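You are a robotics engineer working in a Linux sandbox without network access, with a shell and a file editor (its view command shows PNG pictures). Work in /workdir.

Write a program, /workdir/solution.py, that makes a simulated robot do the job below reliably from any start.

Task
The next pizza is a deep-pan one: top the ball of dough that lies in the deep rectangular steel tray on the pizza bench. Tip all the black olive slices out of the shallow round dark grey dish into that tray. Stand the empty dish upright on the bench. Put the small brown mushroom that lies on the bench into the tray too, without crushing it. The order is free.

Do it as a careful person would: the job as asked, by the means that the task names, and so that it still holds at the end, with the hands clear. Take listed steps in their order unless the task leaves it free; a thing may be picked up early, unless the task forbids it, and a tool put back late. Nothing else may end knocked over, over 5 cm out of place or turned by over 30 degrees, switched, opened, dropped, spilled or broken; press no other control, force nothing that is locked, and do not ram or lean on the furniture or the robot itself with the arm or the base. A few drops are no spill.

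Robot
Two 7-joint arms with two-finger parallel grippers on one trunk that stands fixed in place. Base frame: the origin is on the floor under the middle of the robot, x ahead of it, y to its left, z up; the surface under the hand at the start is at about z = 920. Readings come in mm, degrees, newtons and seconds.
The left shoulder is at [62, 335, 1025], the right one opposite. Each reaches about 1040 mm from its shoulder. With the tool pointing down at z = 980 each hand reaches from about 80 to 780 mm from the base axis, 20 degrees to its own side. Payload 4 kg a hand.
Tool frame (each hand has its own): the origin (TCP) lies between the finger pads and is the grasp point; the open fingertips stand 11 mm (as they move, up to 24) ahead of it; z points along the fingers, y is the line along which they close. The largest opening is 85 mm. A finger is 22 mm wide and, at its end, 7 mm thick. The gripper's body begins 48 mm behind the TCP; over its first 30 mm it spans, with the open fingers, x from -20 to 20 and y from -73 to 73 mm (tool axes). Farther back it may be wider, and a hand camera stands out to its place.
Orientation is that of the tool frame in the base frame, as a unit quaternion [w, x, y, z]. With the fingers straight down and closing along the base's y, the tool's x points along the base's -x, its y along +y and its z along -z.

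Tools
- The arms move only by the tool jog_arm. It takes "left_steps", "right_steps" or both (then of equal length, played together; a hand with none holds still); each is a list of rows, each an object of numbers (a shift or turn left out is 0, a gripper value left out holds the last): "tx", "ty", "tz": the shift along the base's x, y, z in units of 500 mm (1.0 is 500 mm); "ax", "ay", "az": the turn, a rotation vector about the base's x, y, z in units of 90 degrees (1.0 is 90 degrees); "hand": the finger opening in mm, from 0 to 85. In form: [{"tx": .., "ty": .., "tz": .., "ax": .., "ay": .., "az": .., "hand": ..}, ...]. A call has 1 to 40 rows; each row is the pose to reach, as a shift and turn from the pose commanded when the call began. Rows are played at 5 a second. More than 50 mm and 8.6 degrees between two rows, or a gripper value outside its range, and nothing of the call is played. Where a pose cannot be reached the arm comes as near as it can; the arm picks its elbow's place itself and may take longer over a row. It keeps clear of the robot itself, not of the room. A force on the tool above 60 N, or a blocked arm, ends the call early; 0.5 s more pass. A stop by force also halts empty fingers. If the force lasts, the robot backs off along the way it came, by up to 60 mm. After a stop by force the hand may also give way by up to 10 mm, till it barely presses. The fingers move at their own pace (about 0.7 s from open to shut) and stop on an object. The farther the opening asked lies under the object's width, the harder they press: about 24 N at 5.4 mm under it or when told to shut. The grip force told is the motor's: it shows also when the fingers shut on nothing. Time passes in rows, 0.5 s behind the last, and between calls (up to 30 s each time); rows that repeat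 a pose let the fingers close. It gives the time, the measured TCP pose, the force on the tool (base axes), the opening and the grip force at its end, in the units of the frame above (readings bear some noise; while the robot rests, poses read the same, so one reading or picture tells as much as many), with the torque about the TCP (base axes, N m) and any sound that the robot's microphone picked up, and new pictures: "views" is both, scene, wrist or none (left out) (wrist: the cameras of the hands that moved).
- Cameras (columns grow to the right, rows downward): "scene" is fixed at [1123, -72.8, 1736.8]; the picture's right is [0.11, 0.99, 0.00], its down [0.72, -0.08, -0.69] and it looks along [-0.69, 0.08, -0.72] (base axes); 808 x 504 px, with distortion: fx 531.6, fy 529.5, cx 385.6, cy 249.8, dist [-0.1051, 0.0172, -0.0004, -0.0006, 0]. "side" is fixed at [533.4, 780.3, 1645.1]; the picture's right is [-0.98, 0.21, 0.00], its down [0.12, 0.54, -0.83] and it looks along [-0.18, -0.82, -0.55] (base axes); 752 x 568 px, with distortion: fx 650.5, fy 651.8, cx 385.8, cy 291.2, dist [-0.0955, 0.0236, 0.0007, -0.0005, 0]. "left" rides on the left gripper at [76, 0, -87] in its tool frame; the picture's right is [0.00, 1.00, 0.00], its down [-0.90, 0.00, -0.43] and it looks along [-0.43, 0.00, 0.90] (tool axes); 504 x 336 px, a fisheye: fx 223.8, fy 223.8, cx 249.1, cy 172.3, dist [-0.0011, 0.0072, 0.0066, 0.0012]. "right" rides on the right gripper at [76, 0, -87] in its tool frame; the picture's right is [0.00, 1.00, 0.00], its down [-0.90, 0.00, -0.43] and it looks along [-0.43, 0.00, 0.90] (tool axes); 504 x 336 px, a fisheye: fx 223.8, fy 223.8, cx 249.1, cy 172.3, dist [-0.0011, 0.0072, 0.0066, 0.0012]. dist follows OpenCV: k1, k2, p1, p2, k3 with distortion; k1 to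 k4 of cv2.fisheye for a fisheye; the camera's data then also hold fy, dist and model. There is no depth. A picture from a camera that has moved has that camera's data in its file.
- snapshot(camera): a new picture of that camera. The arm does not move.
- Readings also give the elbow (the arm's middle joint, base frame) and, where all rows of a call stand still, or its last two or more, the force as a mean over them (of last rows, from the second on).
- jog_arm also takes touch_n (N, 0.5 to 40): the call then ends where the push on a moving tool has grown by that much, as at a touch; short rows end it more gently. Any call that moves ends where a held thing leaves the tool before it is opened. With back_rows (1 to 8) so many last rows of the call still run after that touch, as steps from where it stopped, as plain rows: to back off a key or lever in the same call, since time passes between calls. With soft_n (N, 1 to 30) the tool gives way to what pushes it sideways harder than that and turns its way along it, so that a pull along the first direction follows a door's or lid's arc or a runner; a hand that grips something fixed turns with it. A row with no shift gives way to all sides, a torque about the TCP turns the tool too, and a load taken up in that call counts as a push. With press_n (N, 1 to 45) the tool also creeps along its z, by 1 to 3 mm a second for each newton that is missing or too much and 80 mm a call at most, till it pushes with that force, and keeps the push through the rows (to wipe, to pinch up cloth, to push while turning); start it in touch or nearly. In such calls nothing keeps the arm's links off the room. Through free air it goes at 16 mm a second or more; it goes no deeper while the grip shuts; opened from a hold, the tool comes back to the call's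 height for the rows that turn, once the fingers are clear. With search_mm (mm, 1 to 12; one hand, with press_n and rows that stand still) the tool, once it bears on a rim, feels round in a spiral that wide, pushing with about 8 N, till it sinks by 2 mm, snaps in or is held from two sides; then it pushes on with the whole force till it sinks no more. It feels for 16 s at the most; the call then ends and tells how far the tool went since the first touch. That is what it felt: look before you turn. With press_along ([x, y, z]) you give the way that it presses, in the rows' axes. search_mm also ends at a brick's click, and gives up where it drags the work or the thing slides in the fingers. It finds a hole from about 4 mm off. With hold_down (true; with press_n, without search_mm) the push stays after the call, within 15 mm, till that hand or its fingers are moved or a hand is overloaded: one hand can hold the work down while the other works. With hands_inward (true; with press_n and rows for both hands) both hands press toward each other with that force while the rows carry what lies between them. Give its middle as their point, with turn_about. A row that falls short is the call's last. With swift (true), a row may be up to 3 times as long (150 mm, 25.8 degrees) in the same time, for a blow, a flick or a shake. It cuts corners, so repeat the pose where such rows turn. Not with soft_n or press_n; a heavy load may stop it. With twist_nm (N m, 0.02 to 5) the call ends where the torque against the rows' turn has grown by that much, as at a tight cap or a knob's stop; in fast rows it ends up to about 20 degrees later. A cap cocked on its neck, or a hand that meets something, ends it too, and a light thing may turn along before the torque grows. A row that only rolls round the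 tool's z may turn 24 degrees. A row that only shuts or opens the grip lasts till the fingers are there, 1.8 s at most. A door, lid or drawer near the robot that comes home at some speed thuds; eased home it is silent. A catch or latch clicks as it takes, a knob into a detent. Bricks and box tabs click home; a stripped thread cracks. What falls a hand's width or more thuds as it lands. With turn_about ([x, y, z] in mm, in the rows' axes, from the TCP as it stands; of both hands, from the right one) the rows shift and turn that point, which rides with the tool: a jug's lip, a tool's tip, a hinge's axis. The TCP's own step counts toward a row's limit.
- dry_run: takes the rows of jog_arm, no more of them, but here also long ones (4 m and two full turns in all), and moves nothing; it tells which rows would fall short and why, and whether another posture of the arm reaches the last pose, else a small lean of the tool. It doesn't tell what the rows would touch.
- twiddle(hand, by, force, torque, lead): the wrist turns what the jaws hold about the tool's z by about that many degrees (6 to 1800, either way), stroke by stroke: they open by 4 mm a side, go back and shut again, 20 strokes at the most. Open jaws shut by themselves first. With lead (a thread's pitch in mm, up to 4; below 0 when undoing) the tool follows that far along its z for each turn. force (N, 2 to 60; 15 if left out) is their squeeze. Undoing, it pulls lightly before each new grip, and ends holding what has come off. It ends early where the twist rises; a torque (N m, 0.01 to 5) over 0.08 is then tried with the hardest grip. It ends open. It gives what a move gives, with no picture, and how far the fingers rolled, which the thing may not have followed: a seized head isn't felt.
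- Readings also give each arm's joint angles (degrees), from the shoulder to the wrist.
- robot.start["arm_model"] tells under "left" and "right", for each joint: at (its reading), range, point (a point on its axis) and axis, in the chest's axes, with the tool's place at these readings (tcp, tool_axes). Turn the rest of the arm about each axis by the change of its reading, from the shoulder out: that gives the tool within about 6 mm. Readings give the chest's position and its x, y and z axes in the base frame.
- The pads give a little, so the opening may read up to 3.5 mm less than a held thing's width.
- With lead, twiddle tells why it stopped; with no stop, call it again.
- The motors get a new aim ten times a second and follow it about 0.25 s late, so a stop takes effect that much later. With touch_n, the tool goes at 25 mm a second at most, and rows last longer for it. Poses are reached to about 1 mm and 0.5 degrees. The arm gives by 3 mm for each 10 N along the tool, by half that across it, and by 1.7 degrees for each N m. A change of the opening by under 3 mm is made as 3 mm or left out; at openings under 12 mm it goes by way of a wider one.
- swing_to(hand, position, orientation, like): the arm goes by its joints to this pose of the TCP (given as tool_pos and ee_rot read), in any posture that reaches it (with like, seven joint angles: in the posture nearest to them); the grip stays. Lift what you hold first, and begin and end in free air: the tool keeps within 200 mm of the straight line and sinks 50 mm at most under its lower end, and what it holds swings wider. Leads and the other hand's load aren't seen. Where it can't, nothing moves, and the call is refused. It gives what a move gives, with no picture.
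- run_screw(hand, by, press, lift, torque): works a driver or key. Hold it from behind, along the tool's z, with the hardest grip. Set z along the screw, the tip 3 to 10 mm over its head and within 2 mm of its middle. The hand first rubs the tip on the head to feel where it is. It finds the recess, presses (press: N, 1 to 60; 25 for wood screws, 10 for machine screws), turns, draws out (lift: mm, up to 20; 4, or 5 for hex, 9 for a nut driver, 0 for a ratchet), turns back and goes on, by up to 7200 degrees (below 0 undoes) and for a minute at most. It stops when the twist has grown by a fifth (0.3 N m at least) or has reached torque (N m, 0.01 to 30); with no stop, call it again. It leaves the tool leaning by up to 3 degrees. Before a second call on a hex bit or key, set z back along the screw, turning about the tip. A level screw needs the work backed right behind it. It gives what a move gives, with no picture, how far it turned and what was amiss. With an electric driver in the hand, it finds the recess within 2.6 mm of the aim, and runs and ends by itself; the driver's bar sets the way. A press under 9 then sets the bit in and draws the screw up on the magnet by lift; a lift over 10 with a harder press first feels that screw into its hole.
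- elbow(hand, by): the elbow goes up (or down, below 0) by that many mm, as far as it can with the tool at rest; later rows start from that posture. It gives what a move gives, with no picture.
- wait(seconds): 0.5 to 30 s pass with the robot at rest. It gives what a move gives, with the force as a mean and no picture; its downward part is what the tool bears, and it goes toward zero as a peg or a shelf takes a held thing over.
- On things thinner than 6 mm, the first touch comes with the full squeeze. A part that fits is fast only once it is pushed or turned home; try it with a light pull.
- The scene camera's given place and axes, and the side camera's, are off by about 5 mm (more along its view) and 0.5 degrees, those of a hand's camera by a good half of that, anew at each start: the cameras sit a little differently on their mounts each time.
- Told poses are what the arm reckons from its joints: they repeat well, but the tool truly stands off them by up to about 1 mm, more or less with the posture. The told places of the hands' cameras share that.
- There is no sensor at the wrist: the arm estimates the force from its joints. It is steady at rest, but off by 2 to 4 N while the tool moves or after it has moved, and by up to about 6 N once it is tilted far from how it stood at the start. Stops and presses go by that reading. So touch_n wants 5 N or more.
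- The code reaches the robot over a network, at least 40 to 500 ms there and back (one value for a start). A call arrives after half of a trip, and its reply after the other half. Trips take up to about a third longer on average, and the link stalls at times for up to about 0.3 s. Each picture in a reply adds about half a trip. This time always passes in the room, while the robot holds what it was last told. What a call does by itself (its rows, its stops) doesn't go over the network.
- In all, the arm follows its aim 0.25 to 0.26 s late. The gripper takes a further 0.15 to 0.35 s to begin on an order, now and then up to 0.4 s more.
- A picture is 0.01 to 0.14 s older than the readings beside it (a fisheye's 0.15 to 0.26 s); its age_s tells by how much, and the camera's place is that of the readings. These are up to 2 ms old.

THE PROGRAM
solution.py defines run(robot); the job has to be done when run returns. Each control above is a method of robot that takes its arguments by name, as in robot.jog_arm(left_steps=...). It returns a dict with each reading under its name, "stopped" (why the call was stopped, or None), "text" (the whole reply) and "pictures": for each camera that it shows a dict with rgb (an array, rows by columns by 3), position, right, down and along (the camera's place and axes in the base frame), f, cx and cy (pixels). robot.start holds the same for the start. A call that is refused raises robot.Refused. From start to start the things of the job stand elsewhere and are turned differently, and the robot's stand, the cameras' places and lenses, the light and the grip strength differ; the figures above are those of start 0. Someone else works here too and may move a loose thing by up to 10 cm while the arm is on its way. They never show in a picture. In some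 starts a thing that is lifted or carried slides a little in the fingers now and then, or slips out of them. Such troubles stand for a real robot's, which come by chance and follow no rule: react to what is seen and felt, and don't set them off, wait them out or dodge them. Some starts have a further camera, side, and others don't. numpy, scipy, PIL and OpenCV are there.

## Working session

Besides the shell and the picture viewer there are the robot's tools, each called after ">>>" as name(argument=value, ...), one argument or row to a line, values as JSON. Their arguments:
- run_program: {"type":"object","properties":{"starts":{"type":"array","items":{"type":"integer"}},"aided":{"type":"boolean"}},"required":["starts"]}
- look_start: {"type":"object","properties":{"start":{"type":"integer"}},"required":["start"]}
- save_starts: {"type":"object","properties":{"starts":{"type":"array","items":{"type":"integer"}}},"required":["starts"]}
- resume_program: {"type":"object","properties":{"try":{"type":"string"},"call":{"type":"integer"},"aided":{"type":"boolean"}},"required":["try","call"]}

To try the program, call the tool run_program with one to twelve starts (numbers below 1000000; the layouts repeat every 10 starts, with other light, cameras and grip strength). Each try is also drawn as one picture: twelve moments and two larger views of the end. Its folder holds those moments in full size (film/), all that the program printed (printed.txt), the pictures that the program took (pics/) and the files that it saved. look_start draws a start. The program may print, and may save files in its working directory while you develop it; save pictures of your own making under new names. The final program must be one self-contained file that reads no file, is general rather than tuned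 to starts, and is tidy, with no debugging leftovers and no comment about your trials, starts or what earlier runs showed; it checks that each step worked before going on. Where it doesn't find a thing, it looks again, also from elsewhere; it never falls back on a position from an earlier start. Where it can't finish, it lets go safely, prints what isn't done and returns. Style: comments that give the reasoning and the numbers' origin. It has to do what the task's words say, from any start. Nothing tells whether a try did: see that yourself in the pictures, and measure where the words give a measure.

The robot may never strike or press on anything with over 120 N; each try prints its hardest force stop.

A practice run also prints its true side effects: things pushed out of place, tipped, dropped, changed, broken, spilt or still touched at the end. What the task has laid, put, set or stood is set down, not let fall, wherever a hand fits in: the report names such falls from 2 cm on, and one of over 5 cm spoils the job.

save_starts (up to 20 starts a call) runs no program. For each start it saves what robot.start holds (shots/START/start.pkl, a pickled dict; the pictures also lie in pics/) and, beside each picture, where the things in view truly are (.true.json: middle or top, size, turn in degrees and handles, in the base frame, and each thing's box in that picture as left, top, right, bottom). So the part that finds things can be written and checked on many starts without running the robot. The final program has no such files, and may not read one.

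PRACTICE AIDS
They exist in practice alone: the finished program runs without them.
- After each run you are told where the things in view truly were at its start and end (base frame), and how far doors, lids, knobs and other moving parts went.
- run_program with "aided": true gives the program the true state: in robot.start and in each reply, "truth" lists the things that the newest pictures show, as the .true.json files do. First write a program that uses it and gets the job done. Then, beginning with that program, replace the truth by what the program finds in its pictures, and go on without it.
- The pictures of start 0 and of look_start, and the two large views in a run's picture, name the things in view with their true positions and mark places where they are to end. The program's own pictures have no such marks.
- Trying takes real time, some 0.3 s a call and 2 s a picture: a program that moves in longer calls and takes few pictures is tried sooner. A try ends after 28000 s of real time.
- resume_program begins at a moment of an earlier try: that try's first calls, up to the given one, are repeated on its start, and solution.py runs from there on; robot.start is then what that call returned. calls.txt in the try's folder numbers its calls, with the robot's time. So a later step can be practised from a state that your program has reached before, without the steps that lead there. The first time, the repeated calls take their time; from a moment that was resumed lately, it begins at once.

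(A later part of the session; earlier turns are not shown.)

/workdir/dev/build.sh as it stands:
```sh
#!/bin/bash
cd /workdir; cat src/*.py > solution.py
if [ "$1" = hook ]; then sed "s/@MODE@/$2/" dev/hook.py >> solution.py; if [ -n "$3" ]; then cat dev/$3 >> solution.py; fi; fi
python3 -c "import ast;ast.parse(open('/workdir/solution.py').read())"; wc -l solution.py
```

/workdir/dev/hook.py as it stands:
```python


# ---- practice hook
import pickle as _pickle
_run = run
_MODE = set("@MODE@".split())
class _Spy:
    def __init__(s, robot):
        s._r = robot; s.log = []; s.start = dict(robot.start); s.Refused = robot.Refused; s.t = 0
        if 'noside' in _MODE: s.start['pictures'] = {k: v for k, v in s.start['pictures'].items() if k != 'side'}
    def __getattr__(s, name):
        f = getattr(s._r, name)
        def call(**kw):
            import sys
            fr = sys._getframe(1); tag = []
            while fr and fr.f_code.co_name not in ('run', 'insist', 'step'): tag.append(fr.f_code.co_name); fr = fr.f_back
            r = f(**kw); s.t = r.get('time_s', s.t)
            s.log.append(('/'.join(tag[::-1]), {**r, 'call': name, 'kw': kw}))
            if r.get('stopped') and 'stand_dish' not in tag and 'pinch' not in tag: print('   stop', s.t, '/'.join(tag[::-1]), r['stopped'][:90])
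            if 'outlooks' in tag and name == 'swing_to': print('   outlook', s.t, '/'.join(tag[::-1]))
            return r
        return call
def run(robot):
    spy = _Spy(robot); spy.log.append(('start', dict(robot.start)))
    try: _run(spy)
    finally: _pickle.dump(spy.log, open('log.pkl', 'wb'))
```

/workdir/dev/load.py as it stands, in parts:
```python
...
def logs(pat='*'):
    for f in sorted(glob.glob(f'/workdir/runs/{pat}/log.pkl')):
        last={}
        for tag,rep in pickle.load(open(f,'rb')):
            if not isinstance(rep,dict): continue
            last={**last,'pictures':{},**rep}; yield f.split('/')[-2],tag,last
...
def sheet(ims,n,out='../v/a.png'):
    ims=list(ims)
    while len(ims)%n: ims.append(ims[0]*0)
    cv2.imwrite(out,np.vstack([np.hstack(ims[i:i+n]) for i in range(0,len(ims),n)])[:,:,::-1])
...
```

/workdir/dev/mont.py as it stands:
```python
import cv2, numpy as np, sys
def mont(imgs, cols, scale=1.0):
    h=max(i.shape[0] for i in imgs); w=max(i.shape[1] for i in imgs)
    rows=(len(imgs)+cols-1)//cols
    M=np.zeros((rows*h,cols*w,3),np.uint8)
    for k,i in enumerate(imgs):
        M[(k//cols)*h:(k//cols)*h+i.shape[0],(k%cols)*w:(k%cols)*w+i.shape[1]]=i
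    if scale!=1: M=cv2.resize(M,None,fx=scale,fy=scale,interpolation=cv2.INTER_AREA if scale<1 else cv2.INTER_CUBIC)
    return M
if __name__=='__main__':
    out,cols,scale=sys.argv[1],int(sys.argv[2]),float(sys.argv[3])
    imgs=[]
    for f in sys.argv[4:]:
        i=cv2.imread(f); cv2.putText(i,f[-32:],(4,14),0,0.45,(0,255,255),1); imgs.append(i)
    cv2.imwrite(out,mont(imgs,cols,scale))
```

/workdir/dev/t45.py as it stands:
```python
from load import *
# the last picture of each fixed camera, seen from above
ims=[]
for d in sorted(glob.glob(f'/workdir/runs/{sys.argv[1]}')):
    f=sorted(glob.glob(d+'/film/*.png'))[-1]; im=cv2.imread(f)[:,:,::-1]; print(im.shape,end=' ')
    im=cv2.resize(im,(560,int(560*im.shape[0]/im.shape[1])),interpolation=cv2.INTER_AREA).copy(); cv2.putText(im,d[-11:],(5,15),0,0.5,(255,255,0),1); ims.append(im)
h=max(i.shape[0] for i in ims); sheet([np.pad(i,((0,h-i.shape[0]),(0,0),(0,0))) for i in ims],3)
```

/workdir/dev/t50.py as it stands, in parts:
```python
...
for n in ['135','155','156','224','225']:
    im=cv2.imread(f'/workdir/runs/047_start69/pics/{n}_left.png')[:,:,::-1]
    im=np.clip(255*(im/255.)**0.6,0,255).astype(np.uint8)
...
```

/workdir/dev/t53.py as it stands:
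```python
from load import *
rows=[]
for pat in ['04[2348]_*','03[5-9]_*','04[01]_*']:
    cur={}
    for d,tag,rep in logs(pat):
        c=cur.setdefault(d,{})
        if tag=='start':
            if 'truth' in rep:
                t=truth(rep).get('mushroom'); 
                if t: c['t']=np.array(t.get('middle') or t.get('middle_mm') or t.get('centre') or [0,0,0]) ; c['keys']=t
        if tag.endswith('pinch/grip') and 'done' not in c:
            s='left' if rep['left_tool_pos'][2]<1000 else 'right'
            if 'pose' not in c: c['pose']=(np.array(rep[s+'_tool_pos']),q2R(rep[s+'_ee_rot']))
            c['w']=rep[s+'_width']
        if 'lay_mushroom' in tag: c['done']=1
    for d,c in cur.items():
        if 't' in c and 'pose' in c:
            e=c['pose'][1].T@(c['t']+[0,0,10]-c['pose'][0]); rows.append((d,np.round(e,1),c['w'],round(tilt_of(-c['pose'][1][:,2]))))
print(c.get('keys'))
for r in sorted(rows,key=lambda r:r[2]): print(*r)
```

>>> run_program(
  starts=[77,70,76,79,45,69],
  aided=true,
)

```text
start 77: the program ran to its end; ended at 152 s after 128 calls; force stops 0; side effects: none; picture: runs/049_start77/film.png
truly, at the start (base frame, mm): stoneware dish middle [354.0, 25.0, 943.0], turned -173.0 degrees; dough tray middle [610.0, 20.0, 970.0], turned 90.0 degrees; pizza bench top [627.0, -310.0, 920.0], turned 90.0 degrees; mushroom middle [278.0, 220.0, 942.0], turned 56.0 degrees; baking paper middle [515.0, -353.0, 924.0], its own corners [[682.0, -515.0, 971.0], [683.0, -197.0, 970.0], [338.0, -178.0, 920.0], [338.0, -526.0, 921.0]], 100% lying open; pizza middle [518.0, -348.0, 923.0]; pepper strip middle [541.0, -465.0, 929.0]; top bench unit drawer middle [478.0, -290.0, 744.0], slid to 0.0 (shut 0.0, open 475.0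)
truly, at the end (base frame, mm): stoneware dish middle [358.0, 30.0, 943.0], turned -170.0 degrees; dough tray middle [610.0, 20.0, 970.0], turned 90.0 degrees; pizza bench top [627.0, -310.0, 920.0], turned 90.0 degrees; mushroom middle [585.0, -53.0, 946.0], turned -112.0 degrees; sauce ladle middle [315.0, 510.0, 950.0], turned 98.0 degrees; kitchen scale tare button middle [499.0, 470.0, 939.0], slid to -0.0 (shut 0.0, open 2.0); baking paper middle [515.0, -353.0, 924.0], its own corners [[682.0, -515.0, 971.0], [683.0, -197.0, 970.0], [338.0, -178.0, 920.0], [338.0, -526.0, 921.0]], 100% lying open; pizza middle [518.0, -348.0, 923.0]; serving spoon middle [405.0, 500.0, 931.0], turned 93.0 degrees; pepper strip middle [541.0, -465.0, 929.0]; kitchen scale middle [585.0, 525.0, 929.0], turned -90.0 degrees
truly, parts that move: top bench unit drawer slides from 0 (shut) to 475 (open) mm: 0 at the start, 0 to 0 on the way, 0 at the end; kitchen scale tare button slides from 0 (shut) to 2 (open) mm: -0 at the start, -0 to -0 on the way, -0 at the end
Done: finding the tray with the dough
Done: putting the mushroom into the tray
Done: emptying the dish into the tray and standing it back
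Done: taking the left hand away
Done: taking the right hand away

start 70: the program ran to its end; ended at 148 s after 124 calls; force stops 0; side effects: none; picture: runs/049_start70/film.png
truly, at the start (base frame, mm): stoneware dish middle [376.0, -92.0, 943.0], turned 98.0 degrees; dough tray middle [660.0, -30.0, 970.0], turned 90.0 degrees; pizza bench top [677.0, -360.0, 920.0], turned 90.0 degrees; mushroom middle [316.0, 215.0, 942.0], turned -165.0 degrees
truly, at the end (base frame, mm): stoneware dish middle [376.0, -96.0, 943.0], turned 90.0 degrees; dough tray middle [660.0, -30.0, 970.0], turned 90.0 degrees; pizza bench top [677.0, -360.0, 920.0], turned 90.0 degrees; mushroom middle [612.0, 30.0, 946.0], turned -69.0 degrees; sauce ladle middle [365.0, 460.0, 950.0], turned 98.0 degrees; serving spoon middle [455.0, 450.0, 931.0], turned 93.0 degrees; kitchen scale tare button middle [549.0, 420.0, 939.0], slid to -0.0 (shut 0.0, open 2.0); baking paper middle [565.0, -403.0, 924.0], its own corners [[732.0, -565.0, 971.0], [733.0, -247.0, 970.0], [388.0, -228.0, 920.0], [388.0, -576.0, 921.0]], 100% lying open; pizza middle [568.0, -398.0, 923.0]; pepper strip middle [591.0, -515.0, 929.0]; kitchen scale middle [635.0, 475.0, 929.0], turned -90.0 degrees
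truly, parts that move: kitchen scale tare button slides from 0 (shut) to 2 (open) mm: -0 at the start, -0 to -0 on the way, -0 at the end; top bench unit drawer slides from 0 (shut) to 475 (open) mm: 0 at the start, 0 to 0 on the way, 0 at the end
Done: finding the tray with the dough
Done: putting the mushroom into the tray
Done: emptying the dish into the tray and standing it back
Done: taking the left hand away
Done: taking the right hand away

start 76: the program ran to its end; ended at 184 s after 132 calls; force stops 0; side effects: none; picture: runs/049_start76/film.png
truly, at the start (base frame, mm): stoneware dish middle [350.0, -63.0, 943.0], turned 90.0 degrees; dough tray middle [610.0, 20.0, 970.0], turned 90.0 degrees; pizza bench top [627.0, -310.0, 920.0], turned 90.0 degrees; mushroom middle [420.0, 89.0, 942.0], turned -61.0 degrees; pizza middle [518.0, -348.0, 923.0]; baking paper middle [515.0, -353.0, 924.0], its own corners [[682.0, -515.0, 971.0], [683.0, -196.0, 970.0], [338.0, -178.0, 920.0], [338.0, -526.0, 921.0]], 100% lying open
truly, at the end (base frame, mm): stoneware dish middle [349.0, -63.0, 943.0], turned 91.0 degrees; dough tray middle [610.0, 20.0, 970.0], turned 90.0 degrees; pizza bench top [627.0, -310.0, 920.0], turned 90.0 degrees; mushroom middle [585.0, 92.0, 946.0], turned 19.0 degrees; sauce ladle middle [315.0, 510.0, 950.0], turned 98.0 degrees; kitchen scale tare button middle [499.0, 470.0, 939.0], slid to -0.0 (shut 0.0, open 2.0); baking paper middle [515.0, -353.0, 924.0], its own corners [[682.0, -515.0, 971.0], [683.0, -196.0, 970.0], [338.0, -178.0, 920.0], [338.0, -526.0, 921.0]], 100% lying open; pizza middle [518.0, -348.0, 923.0]; serving spoon middle [405.0, 500.0, 931.0], turned 93.0 degrees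; pepper strip middle [541.0, -465.0, 929.0]; kitchen scale middle [585.0, 525.0, 929.0], turned -90.0 degrees
truly, parts that move: kitchen scale tare button slides from 0 (shut) to 2 (open) mm: -0 at the start, -0 to -0 on the way, -0 at the end; top bench unit drawer slides from 0 (shut) to 475 (open) mm: 0 at the start, 0 to 0 on the way, 0 at the end
Done: finding the tray with the dough
Done: putting the mushroom into the tray
Done: emptying the dish into the tray and standing it back
Done: taking the left hand away
Done: taking the right hand away

start 79: the program ran to its end; ended at 149 s after 129 calls; force stops 0; side effects: none; picture: runs/049_start79/film.png
truly, at the start (base frame, mm): stoneware dish middle [450.0, -13.0, 943.0], turned 90.0 degrees; dough tray middle [710.0, 70.0, 970.0], turned 90.0 degrees; pizza bench top [727.0, -260.0, 920.0], turned 90.0 degrees; mushroom middle [667.0, 273.0, 942.0], turned -83.0 degrees
truly, at the end (base frame, mm): stoneware dish middle [453.0, -13.0, 943.0], turned 89.0 degrees; dough tray middle [710.0, 70.0, 970.0], turned 90.0 degrees; pizza bench top [727.0, -260.0, 920.0], turned 90.0 degrees; mushroom middle [684.0, 125.0, 944.0], turned -143.0 degrees; sauce ladle middle [415.0, 560.0, 950.0], turned 98.0 degrees; serving spoon middle [505.0, 550.0, 931.0], turned 93.0 degrees; baking paper middle [615.0, -303.0, 924.0], its own corners [[782.0, -465.0, 971.0], [783.0, -147.0, 970.0], [438.0, -128.0, 920.0], [438.0, -476.0, 921.0]], 100% lying open; kitchen scale tare button middle [599.0, 520.0, 939.0], slid to -0.0 (shut 0.0, open 2.0); pizza middle [618.0, -298.0, 923.0]; pepper strip middle [641.0, -415.0, 929.0]
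truly, parts that move: kitchen scale tare button slides from 0 (shut) to 2 (open) mm: -0 at the start, -0 to -0 on the way, -0 at the end; top bench unit drawer slides from 0 (shut) to 475 (open) mm: 0 at the start, 0 to 0 on the way, 0 at the end
Done: finding the tray with the dough
Done: putting the mushroom into the tray
Done: emptying the dish into the tray and standing it back
Done: taking the left hand away
Done: taking the right hand away

start 45: the program ran to its end; ended at 170 s after 138 calls; force stops 0; side effects: none; picture: runs/049_start45/film.png
truly, at the start (base frame, mm): stoneware dish middle [400.0, -63.0, 943.0], turned 90.0 degrees; dough tray middle [660.0, 20.0, 970.0], turned 90.0 degrees; pizza bench top [677.0, -310.0, 920.0], turned 90.0 degrees; mushroom middle [481.0, 229.0, 942.0], turned 111.0 degrees
truly, at the end (base frame, mm): stoneware dish middle [403.0, -64.0, 943.0], turned 90.0 degrees; dough tray middle [660.0, 20.0, 970.0], turned 90.0 degrees; pizza bench top [677.0, -310.0, 920.0], turned 90.0 degrees; mushroom middle [612.0, 80.0, 946.0], turned -178.0 degrees; sauce ladle middle [365.0, 510.0, 950.0], turned 98.0 degrees; serving spoon middle [455.0, 500.0, 931.0], turned 93.0 degrees; kitchen scale tare button middle [549.0, 470.0, 939.0], slid to -0.0 (shut 0.0, open 2.0); baking paper middle [565.0, -353.0, 924.0], its own corners [[732.0, -515.0, 971.0], [733.0, -197.0, 970.0], [388.0, -178.0, 920.0], [388.0, -526.0, 921.0]], 100% lying open; pizza middle [568.0, -348.0, 923.0]; pepper strip middle [591.0, -465.0, 929.0]; kitchen scale middle [635.0, 525.0, 929.0], turned -90.0 degrees
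truly, parts that move: kitchen scale tare button slides from 0 (shut) to 2 (open) mm: -0 at the start, -0 to -0 on the way, -0 at the end; top bench unit drawer slides from 0 (shut) to 475 (open) mm: 0 at the start, 0 to 0 on the way, 0 at the end
Done: finding the tray with the dough
Done: putting the mushroom into the tray
Done: emptying the dish into the tray and standing it back
Done: taking the left hand away
Done: taking the right hand away

start 69: the program ran to its end; ended at 228 s after 133 calls; force stops 0; side effects: none; picture: runs/049_start69/film.png
truly, at the start (base frame, mm): stoneware dish middle [450.0, -13.0, 943.0], turned 90.0 degrees; dough tray middle [710.0, 70.0, 970.0], turned 90.0 degrees; pizza bench top [727.0, -260.0, 920.0], turned 90.0 degrees; mushroom middle [667.0, 273.0, 942.0], turned -83.0 degrees; baking paper middle [615.0, -303.0, 924.0], its own corners [[782.0, -465.0, 971.0], [783.0, -147.0, 970.0], [438.0, -128.0, 920.0], [438.0, -476.0, 921.0]], 100% lying open; pizza middle [618.0, -298.0, 923.0]; pepper strip middle [641.0, -415.0, 929.0]; top bench unit drawer middle [578.0, -240.0, 744.0], slid to 0.0 (shut 0.0, open 475.0)
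truly, at the end (base frame, mm): stoneware dish middle [454.0, -15.0, 943.0], turned 90.0 degrees; dough tray middle [710.0, 70.0, 970.0], turned 90.0 degrees; pizza bench top [727.0, -260.0, 920.0], turned 90.0 degrees; mushroom middle [683.0, 120.0, 944.0], turned -132.0 degrees; sauce ladle middle [415.0, 560.0, 950.0], turned 98.0 degrees; serving spoon middle [505.0, 550.0, 931.0], turned 93.0 degrees; baking paper middle [615.0, -303.0, 924.0], its own corners [[782.0, -465.0, 971.0], [783.0, -147.0, 970.0], [438.0, -128.0, 920.0], [438.0, -476.0, 921.0]], 100% lying open; kitchen scale tare button middle [599.0, 520.0, 939.0], slid to -0.0 (shut 0.0, open 2.0); pizza middle [618.0, -298.0, 923.0]; pepper strip middle [641.0, -415.0, 929.0]
truly, parts that move: top bench unit drawer slides from 0 (shut) to 475 (open) mm: 0 at the start, 0 to 0 on the way, 0 at the end; kitchen scale tare button slides from 0 (shut) to 2 (open) mm: -0 at the start, -0 to -0 on the way, -0 at the end
Done: finding the tray with the dough
Done: putting the mushroom into the tray
Done: emptying the dish into the tray and standing it back
Done: taking the left hand away
Done: taking the right hand away
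```

```bash
cd /workdir/dev; sed -i "s/for pat in \[.*\]:/for pat in sys.argv[1:]:/" t53.py; python3 t53.py '049_*' | tail -n +2; python3 - <<'E'
from load import *
for d,tag,rep in logs('049_*'):
    if 'pour' in tag and rep.get('call')=='jog_arm' and d.endswith('69'): print(d,rep['time_s'],tag[-40:],rep['left_width'])
    if d.endswith('77') and 'lay_mushroom' in tag and rep.get('call')=='jog_arm': print(d,rep['time_s'],tag[-40:],rep['left_tool_pos'],rep['left_width'])
E
python3 t45.py '049_*'
```

```text
049_start45 [0.4 0.4 0.3] 46.7 0
049_start69 [-1.7 -0.2  1. ] 47.5 15
049_start79 [-2.1  1.3  0.2] 47.6 15
049_start70 [-0.   0.2 -0. ] 48.8 0
049_start76 [-1.1  0.   0.5] 48.8 0
049_start77 [ 0.1  0.2 -0.1] 49.1 0
049_start69 160.2 move_dish/pour/tip_to/carry/move 4.9
049_start69 166.6 move_dish/pour/tip_to/carry/move 4.9
049_start69 175.1 move_dish/pour/tip_to/carry/move 4.9
049_start69 178.7 move_dish/pour/tip_to/carry/move 4.9
049_start69 180.9 move_dish/pour/carry/move 4.9
049_start69 187.1 e_dish/pour/right_dish/tip_to/carry/move 4.9
049_start69 189.5 e_dish/pour/right_dish/tip_to/carry/move 4.9
049_start77 43.6 move_mushroom/lay_mushroom/move [277.9, 220.1, 970.0] 49.1
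049_start77 45.2 move_mushroom/lay_mushroom/move [277.6, 219.7, 1017.4] 49.1
049_start77 46.8 mushroom/lay_mushroom/close_in/rise/move [277.3, 219.9, 1089.8] 49.1
049_start77 51.5 move_mushroom/lay_mushroom/close_in/move [507.4, 15.7, 1109.9] 49.1
049_start77 54.2 move_mushroom/lay_mushroom/close_in/move [584.6, -52.7, 1118.3] 49.1
049_start77 56.1 move_mushroom/lay_mushroom/close_in/move [584.2, -52.0, 1071.4] 49.1
049_start77 58.2 move_mushroom/lay_mushroom/close_in/move [585.2, -52.1, 1031.9] 49.1
049_start77 62.8 move_mushroom/lay_mushroom/move [584.3, -52.3, 957.7] 49.1
(400, 640, 3) (400, 640, 3) (400, 640, 3) (400, 640, 3) (400, 640, 3) (400, 640, 3) 
```

View /workdir/v/a.png

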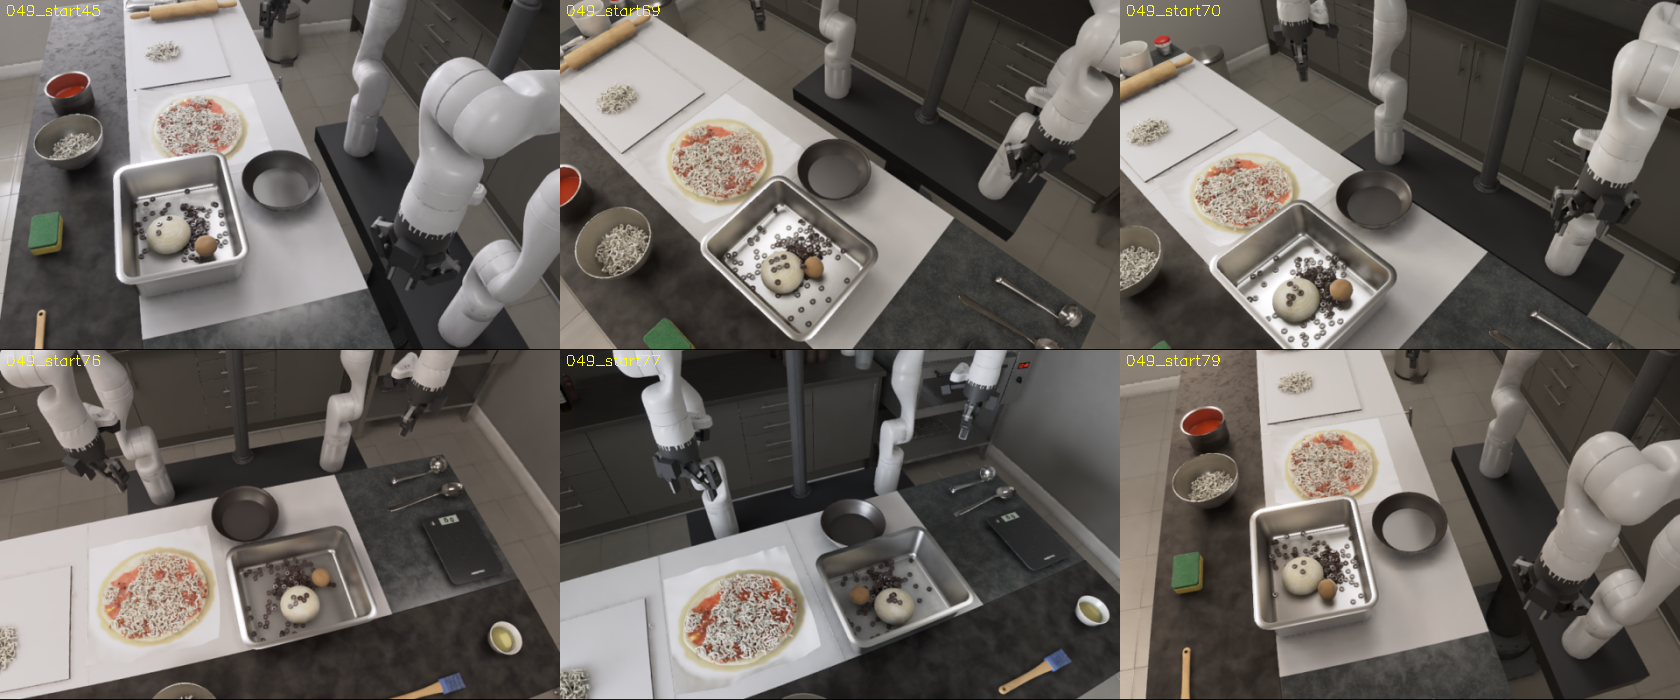

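```bash
cd /workdir; dev/build.sh; cp -r src dev/src_v6; cp solution.py dev/solution_v6_final.py; python3 -m pyflakes solution.py 2>&1 | head; grep -nE "LAST|open\(|pickle|truth" solution.py; md5sum solution.py
```

```text
1095 solution.py
python3.13: No module named pyflakes
fb972c3f53353548808fccf645258763  solution.py
```

>>> run_program(
  starts=[80,81,82,83,84,85,86,87,88,89],
)

```text
start 80: the program ran to its end; ended at 164 s after 133 calls; force stops 0; side effects: none; picture: runs/050_start80/film.png
truly, at the start (base frame, mm): stoneware dish middle [376.0, -92.0, 943.0], turned 98.0 degrees; dough tray middle [660.0, -30.0, 970.0], turned 90.0 degrees; pizza bench top [677.0, -360.0, 920.0], turned 90.0 degrees; mushroom middle [316.0, 215.0, 942.0], turned -165.0 degrees
truly, at the end (base frame, mm): stoneware dish middle [380.0, -96.0, 943.0], turned 91.0 degrees; dough tray middle [660.0, -30.0, 970.0], turned 90.0 degrees; pizza bench top [677.0, -360.0, 920.0], turned 90.0 degrees; mushroom middle [617.0, 31.0, 946.0], turned -68.0 degrees; sauce ladle middle [365.0, 460.0, 950.0], turned 98.0 degrees; serving spoon middle [455.0, 450.0, 931.0], turned 93.0 degrees; kitchen scale tare button middle [549.0, 420.0, 939.0], slid to -0.0 (shut 0.0, open 2.0); baking paper middle [565.0, -403.0, 924.0], its own corners [[732.0, -565.0, 971.0], [733.0, -246.0, 970.0], [388.0, -228.0, 920.0], [388.0, -576.0, 921.0]], 100% lying open; pizza middle [568.0, -398.0, 923.0]; pepper strip middle [591.0, -514.0, 929.0]; kitchen scale middle [635.0, 475.0, 929.0], turned -90.0 degrees
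truly, parts that move: kitchen scale tare button slides from 0 (shut) to 2 (open) mm: -0 at the start, -0 to -0 on the way, -0 at the end; top bench unit drawer slides from 0 (shut) to 475 (open) mm: 0 at the start, 0 to 0 on the way, 0 at the end
Done: finding the tray with the dough
Done: putting the mushroom into the tray
Done: emptying the dish into the tray and standing it back
Done: taking the left hand away
Done: taking the right hand away

start 81: the program ran to its end; ended at 176 s after 132 calls; force stops 0; side effects: none; picture: runs/050_start81/film.png
truly, at the start (base frame, mm): stoneware dish middle [350.0, -113.0, 943.0], turned 90.0 degrees; dough tray middle [610.0, -30.0, 970.0], turned 90.0 degrees; pizza bench top [627.0, -360.0, 920.0], turned 90.0 degrees; mushroom middle [337.0, 120.0, 942.0], turned 158.0 degrees
truly, at the end (base frame, mm): stoneware dish middle [355.0, -111.0, 943.0], turned 90.0 degrees; dough tray middle [610.0, -30.0, 970.0], turned 90.0 degrees; pizza bench top [627.0, -360.0, 920.0], turned 90.0 degrees; mushroom middle [585.0, 46.0, 946.0], turned -153.0 degrees; sauce ladle middle [315.0, 460.0, 950.0], turned 98.0 degrees; serving spoon middle [405.0, 450.0, 931.0], turned 93.0 degrees; kitchen scale tare button middle [499.0, 420.0, 939.0], slid to -0.0 (shut 0.0, open 2.0); baking paper middle [515.0, -403.0, 924.0], its own corners [[682.0, -565.0, 971.0], [683.0, -247.0, 970.0], [338.0, -228.0, 920.0], [338.0, -576.0, 921.0]], 100% lying open; pizza middle [518.0, -398.0, 923.0]; pepper strip middle [541.0, -515.0, 929.0]; kitchen scale middle [585.0, 475.0, 929.0], turned -90.0 degrees
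truly, parts that move: kitchen scale tare button slides from 0 (shut) to 2 (open) mm: -0 at the start, -0 to -0 on the way, -0 at the end; top bench unit drawer slides from 0 (shut) to 475 (open) mm: 0 at the start, 0 to 0 on the way, 0 at the end
Done: finding the tray with the dough
Done: putting the mushroom into the tray
Done: emptying the dish into the tray and standing it back
Done: taking the left hand away
Done: taking the right hand away

start 82: the program ran to its end; ended at 155 s after 124 calls; force stops 0; side effects: none; picture: runs/050_start82/film.png
truly, at the start (base frame, mm): stoneware dish middle [450.0, -63.0, 943.0], turned 90.0 degrees; dough tray middle [710.0, 20.0, 970.0], turned 90.0 degrees; pizza bench top [727.0, -310.0, 920.0], turned 90.0 degrees; mushroom middle [639.0, 264.0, 942.0], turned -174.0 degrees
truly, at the end (base frame, mm): stoneware dish middle [447.0, -63.0, 943.0], turned 90.0 degrees; dough tray middle [710.0, 20.0, 970.0], turned 90.0 degrees; pizza bench top [727.0, -310.0, 920.0], turned 90.0 degrees; mushroom middle [666.0, 75.0, 946.0], turned 120.0 degrees; sauce ladle middle [415.0, 510.0, 950.0], turned 98.0 degrees; serving spoon middle [505.0, 500.0, 931.0], turned 93.0 degrees; kitchen scale tare button middle [599.0, 470.0, 939.0], slid to -0.0 (shut 0.0, open 2.0); baking paper middle [615.0, -353.0, 924.0], its own corners [[782.0, -515.0, 971.0], [783.0, -197.0, 970.0], [438.0, -178.0, 920.0], [438.0, -526.0, 921.0]], 100% lying open; pizza middle [618.0, -348.0, 923.0]; pepper strip middle [641.0, -465.0, 929.0]
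truly, parts that move: kitchen scale tare button slides from 0 (shut) to 2 (open) mm: -0 at the start, -0 to -0 on the way, -0 at the end; top bench unit drawer slides from 0 (shut) to 475 (open) mm: 0 at the start, 0 to 0 on the way, 0 at the end
Done: finding the tray with the dough
Done: putting the mushroom into the tray
Done: emptying the dish into the tray and standing it back
Done: taking the left hand away
Done: taking the right hand away

start 83: the program ran to its end; ended at 143 s after 124 calls; force stops 0; side effects: none; picture: runs/050_start83/film.png
truly, at the start (base frame, mm): stoneware dish middle [400.0, -63.0, 943.0], turned 90.0 degrees; dough tray middle [660.0, 20.0, 970.0], turned 90.0 degrees; pizza bench top [677.0, -310.0, 920.0], turned 90.0 degrees; mushroom middle [479.0, 99.0, 942.0], turned -42.0 degrees
truly, at the end (base frame, mm): stoneware dish middle [403.0, -68.0, 943.0], turned 87.0 degrees; dough tray middle [660.0, 20.0, 970.0], turned 90.0 degrees; pizza bench top [677.0, -310.0, 920.0], turned 90.0 degrees; mushroom middle [634.0, 69.0, 944.0], turned 63.0 degrees; sauce ladle middle [365.0, 510.0, 950.0], turned 98.0 degrees; serving spoon middle [455.0, 500.0, 931.0], turned 93.0 degrees; kitchen scale tare button middle [549.0, 470.0, 939.0], slid to -0.0 (shut 0.0, open 2.0); baking paper middle [565.0, -353.0, 924.0], its own corners [[732.0, -515.0, 971.0], [733.0, -197.0, 970.0], [388.0, -178.0, 920.0], [388.0, -526.0, 921.0]], 100% lying open; pizza middle [568.0, -348.0, 923.0]; pepper strip middle [591.0, -465.0, 929.0]; kitchen scale middle [635.0, 525.0, 929.0], turned -90.0 degrees
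truly, parts that move: kitchen scale tare button slides from 0 (shut) to 2 (open) mm: -0 at the start, -0 to -0 on the way, -0 at the end; top bench unit drawer slides from 0 (shut) to 475 (open) mm: 0 at the start, 0 to 0 on the way, 0 at the end
Done: finding the tray with the dough
Done: putting the mushroom into the tray
Done: emptying the dish into the tray and standing it back
Done: taking the left hand away
Done: taking the right hand away

start 84: the program ran to its end; ended at 159 s after 135 calls; force stops 0; side effects: none; picture: runs/050_start84/film.png
truly, at the start (base frame, mm): stoneware dish middle [395.0, -13.0, 943.0], turned -2.0 degrees; dough tray middle [660.0, 20.0, 970.0], turned 90.0 degrees; pizza bench top [677.0, -310.0, 920.0], turned 90.0 degrees; mushroom middle [587.0, 264.0, 942.0], turned 2.0 degrees; baking paper middle [565.0, -353.0, 924.0], its own corners [[732.0, -515.0, 971.0], [733.0, -197.0, 970.0], [388.0, -178.0, 920.0], [388.0, -526.0, 921.0]], 100% lying open; pizza middle [568.0, -348.0, 923.0]; pepper strip middle [591.0, -465.0, 929.0]; top bench unit drawer middle [528.0, -290.0, 744.0], slid to 0.0 (shut 0.0, open 475.0)
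truly, at the end (base frame, mm): stoneware dish middle [397.0, -17.0, 943.0], turned -4.0 degrees; dough tray middle [660.0, 20.0, 970.0], turned 90.0 degrees; pizza bench top [677.0, -310.0, 920.0], turned 90.0 degrees; mushroom middle [611.0, 80.0, 946.0], turned -75.0 degrees; sauce ladle middle [365.0, 510.0, 950.0], turned 98.0 degrees; serving spoon middle [455.0, 500.0, 931.0], turned 93.0 degrees; kitchen scale tare button middle [549.0, 470.0, 939.0], slid to -0.0 (shut 0.0, open 2.0); baking paper middle [565.0, -353.0, 924.0], its own corners [[732.0, -515.0, 971.0], [733.0, -197.0, 970.0], [388.0, -178.0, 920.0], [388.0, -526.0, 921.0]], 100% lying open; pizza middle [568.0, -348.0, 923.0]; pepper strip middle [591.0, -465.0, 929.0]; kitchen scale middle [635.0, 525.0, 929.0], turned -90.0 degrees
truly, parts that move: top bench unit drawer slides from 0 (shut) to 475 (open) mm: 0 at the start, 0 to 0 on the way, 0 at the end; kitchen scale tare button slides from 0 (shut) to 2 (open) mm: -0 at the start, -0 to -0 on the way, -0 at the end
Done: finding the tray with the dough
Done: putting the mushroom into the tray
Done: emptying the dish into the tray and standing it back
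Done: taking the left hand away
Done: taking the right hand away

start 85: the program ran to its end; ended at 200 s after 138 calls; force stops 0; side effects: none; picture: runs/050_start85/film.png
truly, at the start (base frame, mm): stoneware dish middle [400.0, -63.0, 943.0], turned 90.0 degrees; dough tray middle [660.0, 20.0, 970.0], turned 90.0 degrees; pizza bench top [677.0, -310.0, 920.0], turned 90.0 degrees; mushroom middle [481.0, 229.0, 942.0], turned 111.0 degrees
truly, at the end (base frame, mm): stoneware dish middle [402.0, -64.0, 943.0], turned 90.0 degrees; dough tray middle [660.0, 20.0, 970.0], turned 90.0 degrees; pizza bench top [677.0, -310.0, 920.0], turned 90.0 degrees; mushroom middle [633.0, 94.0, 946.0], turned 122.0 degrees; sauce ladle middle [365.0, 510.0, 950.0], turned 98.0 degrees; serving spoon middle [455.0, 500.0, 931.0], turned 93.0 degrees; kitchen scale tare button middle [549.0, 470.0, 939.0], slid to -0.0 (shut 0.0, open 2.0); baking paper middle [565.0, -353.0, 924.0], its own corners [[732.0, -515.0, 971.0], [733.0, -197.0, 970.0], [388.0, -178.0, 920.0], [388.0, -526.0, 921.0]], 100% lying open; pizza middle [568.0, -348.0, 923.0]; pepper strip middle [591.0, -465.0, 929.0]; kitchen scale middle [635.0, 525.0, 929.0], turned -90.0 degrees
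truly, parts that move: kitchen scale tare button slides from 0 (shut) to 2 (open) mm: -0 at the start, -0 to -0 on the way, -0 at the end; top bench unit drawer slides from 0 (shut) to 475 (open) mm: 0 at the start, 0 to 0 on the way, 0 at the end
Done: finding the tray with the dough
Done: putting the mushroom into the tray
Done: emptying the dish into the tray and standing it back
Done: taking the left hand away
Done: taking the right hand away

start 86: the program ran to its end; ended at 150 s after 136 calls; force stops 0; side effects: none; picture: runs/050_start86/film.png
truly, at the start (base frame, mm): stoneware dish middle [350.0, -63.0, 943.0], turned 90.0 degrees; dough tray middle [610.0, 20.0, 970.0], turned 90.0 degrees; pizza bench top [627.0, -310.0, 920.0], turned 90.0 degrees; mushroom middle [420.0, 89.0, 942.0], turned -61.0 degrees; pizza middle [518.0, -348.0, 923.0]; baking paper middle [515.0, -353.0, 924.0], its own corners [[682.0, -515.0, 971.0], [683.0, -197.0, 970.0], [338.0, -178.0, 920.0], [338.0, -526.0, 921.0]], 100% lying open
truly, at the end (base frame, mm): stoneware dish middle [355.0, -64.0, 943.0], turned 89.0 degrees; dough tray middle [610.0, 20.0, 970.0], turned 90.0 degrees; pizza bench top [627.0, -310.0, 920.0], turned 90.0 degrees; mushroom middle [576.0, 63.0, 943.0], turned 72.0 degrees; sauce ladle middle [315.0, 510.0, 950.0], turned 98.0 degrees; kitchen scale tare button middle [499.0, 470.0, 939.0], slid to -0.0 (shut 0.0, open 2.0); baking paper middle [515.0, -353.0, 924.0], its own corners [[682.0, -515.0, 971.0], [683.0, -197.0, 970.0], [338.0, -178.0, 920.0], [338.0, -526.0, 921.0]], 100% lying open; pizza middle [518.0, -348.0, 923.0]; serving spoon middle [405.0, 500.0, 931.0], turned 93.0 degrees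; pepper strip middle [541.0, -465.0, 929.0]; kitchen scale middle [585.0, 525.0, 929.0], turned -90.0 degrees
truly, parts that move: kitchen scale tare button slides from 0 (shut) to 2 (open) mm: -0 at the start, -0 to -0 on the way, -0 at the end; top bench unit drawer slides from 0 (shut) to 475 (open) mm: 0 at the start, 0 to 0 on the way, 0 at the end
Done: finding the tray with the dough
Done: putting the mushroom into the tray
Done: emptying the dish into the tray and standing it back
Done: taking the left hand away
Done: taking the right hand away

start 87: the program ran to its end; ended at 150 s after 122 calls; force stops 0; side effects: none; picture: runs/050_start87/film.png
truly, at the start (base frame, mm): stoneware dish middle [354.0, 25.0, 943.0], turned -173.0 degrees; dough tray middle [610.0, 20.0, 970.0], turned 90.0 degrees; pizza bench top [627.0, -310.0, 920.0], turned 90.0 degrees; mushroom middle [278.0, 220.0, 942.0], turned 56.0 degrees; baking paper middle [515.0, -353.0, 924.0], its own corners [[682.0, -515.0, 971.0], [683.0, -197.0, 970.0], [338.0, -178.0, 920.0], [338.0, -526.0, 921.0]], 100% lying open; pizza middle [518.0, -348.0, 923.0]; pepper strip middle [541.0, -465.0, 929.0]; top bench unit drawer middle [478.0, -290.0, 744.0], slid to 0.0 (shut 0.0, open 475.0)
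truly, at the end (base frame, mm): stoneware dish middle [353.0, 29.0, 943.0], turned -170.0 degrees; dough tray middle [610.0, 20.0, 970.0], turned 90.0 degrees; pizza bench top [627.0, -310.0, 920.0], turned 90.0 degrees; mushroom middle [559.0, 79.0, 946.0], turned 157.0 degrees; sauce ladle middle [315.0, 510.0, 950.0], turned 98.0 degrees; kitchen scale tare button middle [499.0, 470.0, 939.0], slid to -0.0 (shut 0.0, open 2.0); baking paper middle [515.0, -353.0, 924.0], its own corners [[682.0, -515.0, 971.0], [683.0, -197.0, 970.0], [338.0, -178.0, 920.0], [338.0, -526.0, 921.0]], 100% lying open; pizza middle [518.0, -348.0, 923.0]; serving spoon middle [405.0, 500.0, 931.0], turned 93.0 degrees; pepper strip middle [541.0, -465.0, 929.0]; kitchen scale middle [585.0, 525.0, 929.0], turned -90.0 degrees
truly, parts that move: top bench unit drawer slides from 0 (shut) to 475 (open) mm: 0 at the start, 0 to 0 on the way, 0 at the end; kitchen scale tare button slides from 0 (shut) to 2 (open) mm: -0 at the start, -0 to -0 on the way, -0 at the end
Done: finding the tray with the dough
Done: putting the mushroom into the tray
Done: emptying the dish into the tray and standing it back
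Done: taking the left hand away
Done: taking the right hand away

start 88: the program ran to its end; ended at 168 s after 124 calls; force stops 0; side effects: none; picture: runs/050_start88/film.png
truly, at the start (base frame, mm): stoneware dish middle [400.0, -113.0, 943.0], turned 90.0 degrees; dough tray middle [660.0, -30.0, 970.0], turned 90.0 degrees; pizza bench top [677.0, -360.0, 920.0], turned 90.0 degrees; mushroom middle [434.0, 214.0, 942.0], turned -161.0 degrees
truly, at the end (base frame, mm): stoneware dish middle [401.0, -110.0, 943.0], turned 91.0 degrees; dough tray middle [660.0, -30.0, 970.0], turned 90.0 degrees; pizza bench top [677.0, -360.0, 920.0], turned 90.0 degrees; mushroom middle [612.0, 33.0, 946.0], turned -71.0 degrees; sauce ladle middle [365.0, 460.0, 950.0], turned 98.0 degrees; serving spoon middle [455.0, 450.0, 931.0], turned 93.0 degrees; kitchen scale tare button middle [549.0, 420.0, 939.0], slid to -0.0 (shut 0.0, open 2.0); baking paper middle [565.0, -403.0, 924.0], its own corners [[732.0, -565.0, 971.0], [733.0, -247.0, 970.0], [388.0, -228.0, 920.0], [388.0, -576.0, 921.0]], 100% lying open; pizza middle [568.0, -398.0, 923.0]; pepper strip middle [591.0, -515.0, 929.0]; kitchen scale middle [635.0, 475.0, 929.0], turned -90.0 degrees
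truly, parts that move: kitchen scale tare button slides from 0 (shut) to 2 (open) mm: -0 at the start, -0 to -0 on the way, -0 at the end; top bench unit drawer slides from 0 (shut) to 475 (open) mm: 0 at the start, 0 to 0 on the way, 0 at the end
Done: finding the tray with the dough
Done: putting the mushroom into the tray
Done: emptying the dish into the tray and standing it back
Done: taking the left hand away
Done: taking the right hand away

start 89: the program ran to its end; ended at 163 s after 129 calls; force stops 0; side effects: none; picture: runs/050_start89/film.png
truly, at the start (base frame, mm): stoneware dish middle [450.0, -13.0, 943.0], turned 90.0 degrees; dough tray middle [710.0, 70.0, 970.0], turned 90.0 degrees; pizza bench top [727.0, -260.0, 920.0], turned 90.0 degrees; mushroom middle [667.0, 273.0, 942.0], turned -83.0 degrees; baking paper middle [615.0, -303.0, 924.0], its own corners [[782.0, -465.0, 971.0], [783.0, -147.0, 970.0], [438.0, -128.0, 920.0], [438.0, -476.0, 921.0]], 100% lying open; pizza middle [618.0, -298.0, 923.0]; pepper strip middle [641.0, -415.0, 929.0]; top bench unit drawer middle [578.0, -240.0, 744.0], slid to 0.0 (shut 0.0, open 475.0)
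truly, at the end (base frame, mm): stoneware dish middle [448.0, -11.0, 943.0], turned 92.0 degrees; dough tray middle [710.0, 70.0, 970.0], turned 90.0 degrees; pizza bench top [727.0, -260.0, 920.0], turned 90.0 degrees; mushroom middle [685.0, 121.0, 944.0], turned -130.0 degrees; sauce ladle middle [415.0, 560.0, 950.0], turned 98.0 degrees; serving spoon middle [505.0, 550.0, 931.0], turned 93.0 degrees; baking paper middle [615.0, -303.0, 924.0], its own corners [[782.0, -465.0, 971.0], [783.0, -147.0, 970.0], [438.0, -128.0, 920.0], [438.0, -476.0, 921.0]], 100% lying open; kitchen scale tare button middle [599.0, 520.0, 939.0], slid to -0.0 (shut 0.0, open 2.0); pizza middle [618.0, -298.0, 923.0]; pepper strip middle [641.0, -415.0, 929.0]
truly, parts that move: top bench unit drawer slides from 0 (shut) to 475 (open) mm: 0 at the start, 0 to 0 on the way, 0 at the end; kitchen scale tare button slides from 0 (shut) to 2 (open) mm: -0 at the start, -0 to -0 on the way, -0 at the end
Done: finding the tray with the dough
Done: putting the mushroom into the tray
Done: emptying the dish into the tray and standing it back
Done: taking the left hand away
Done: taking the right hand away
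```

```bash
cd /workdir/dev; cat > t60.py <<'E'
from load import *
ims=[]
for d in sorted(glob.glob(f'/workdir/runs/{sys.argv[1]}')):
    f=sorted(glob.glob(d+'/film/*.png'))[-1]; a=cv2.resize(cv2.imread(f)[:,:,::-1],(480,300),interpolation=cv2.INTER_AREA).copy(); cv2.putText(a,d[-11:],(5,15),0,0.5,(255,255,0),1)
    g=sorted([p for p in glob.glob(d+'/pics/*.png') if p.endswith(('left.png','right.png'))])[-1]
    b=cv2.imread(g)[:,:,::-1]; b=np.clip(255*(b/255.)**0.6,0,255).astype(np.uint8)[:200,140:360]
    ims.append(np.hstack([a,cv2.resize(b,(330,300),interpolation=cv2.INTER_CUBIC)]))
sheet(ims,2)
E
python3 t60.py '050_*'
```

```text
(no output)
```

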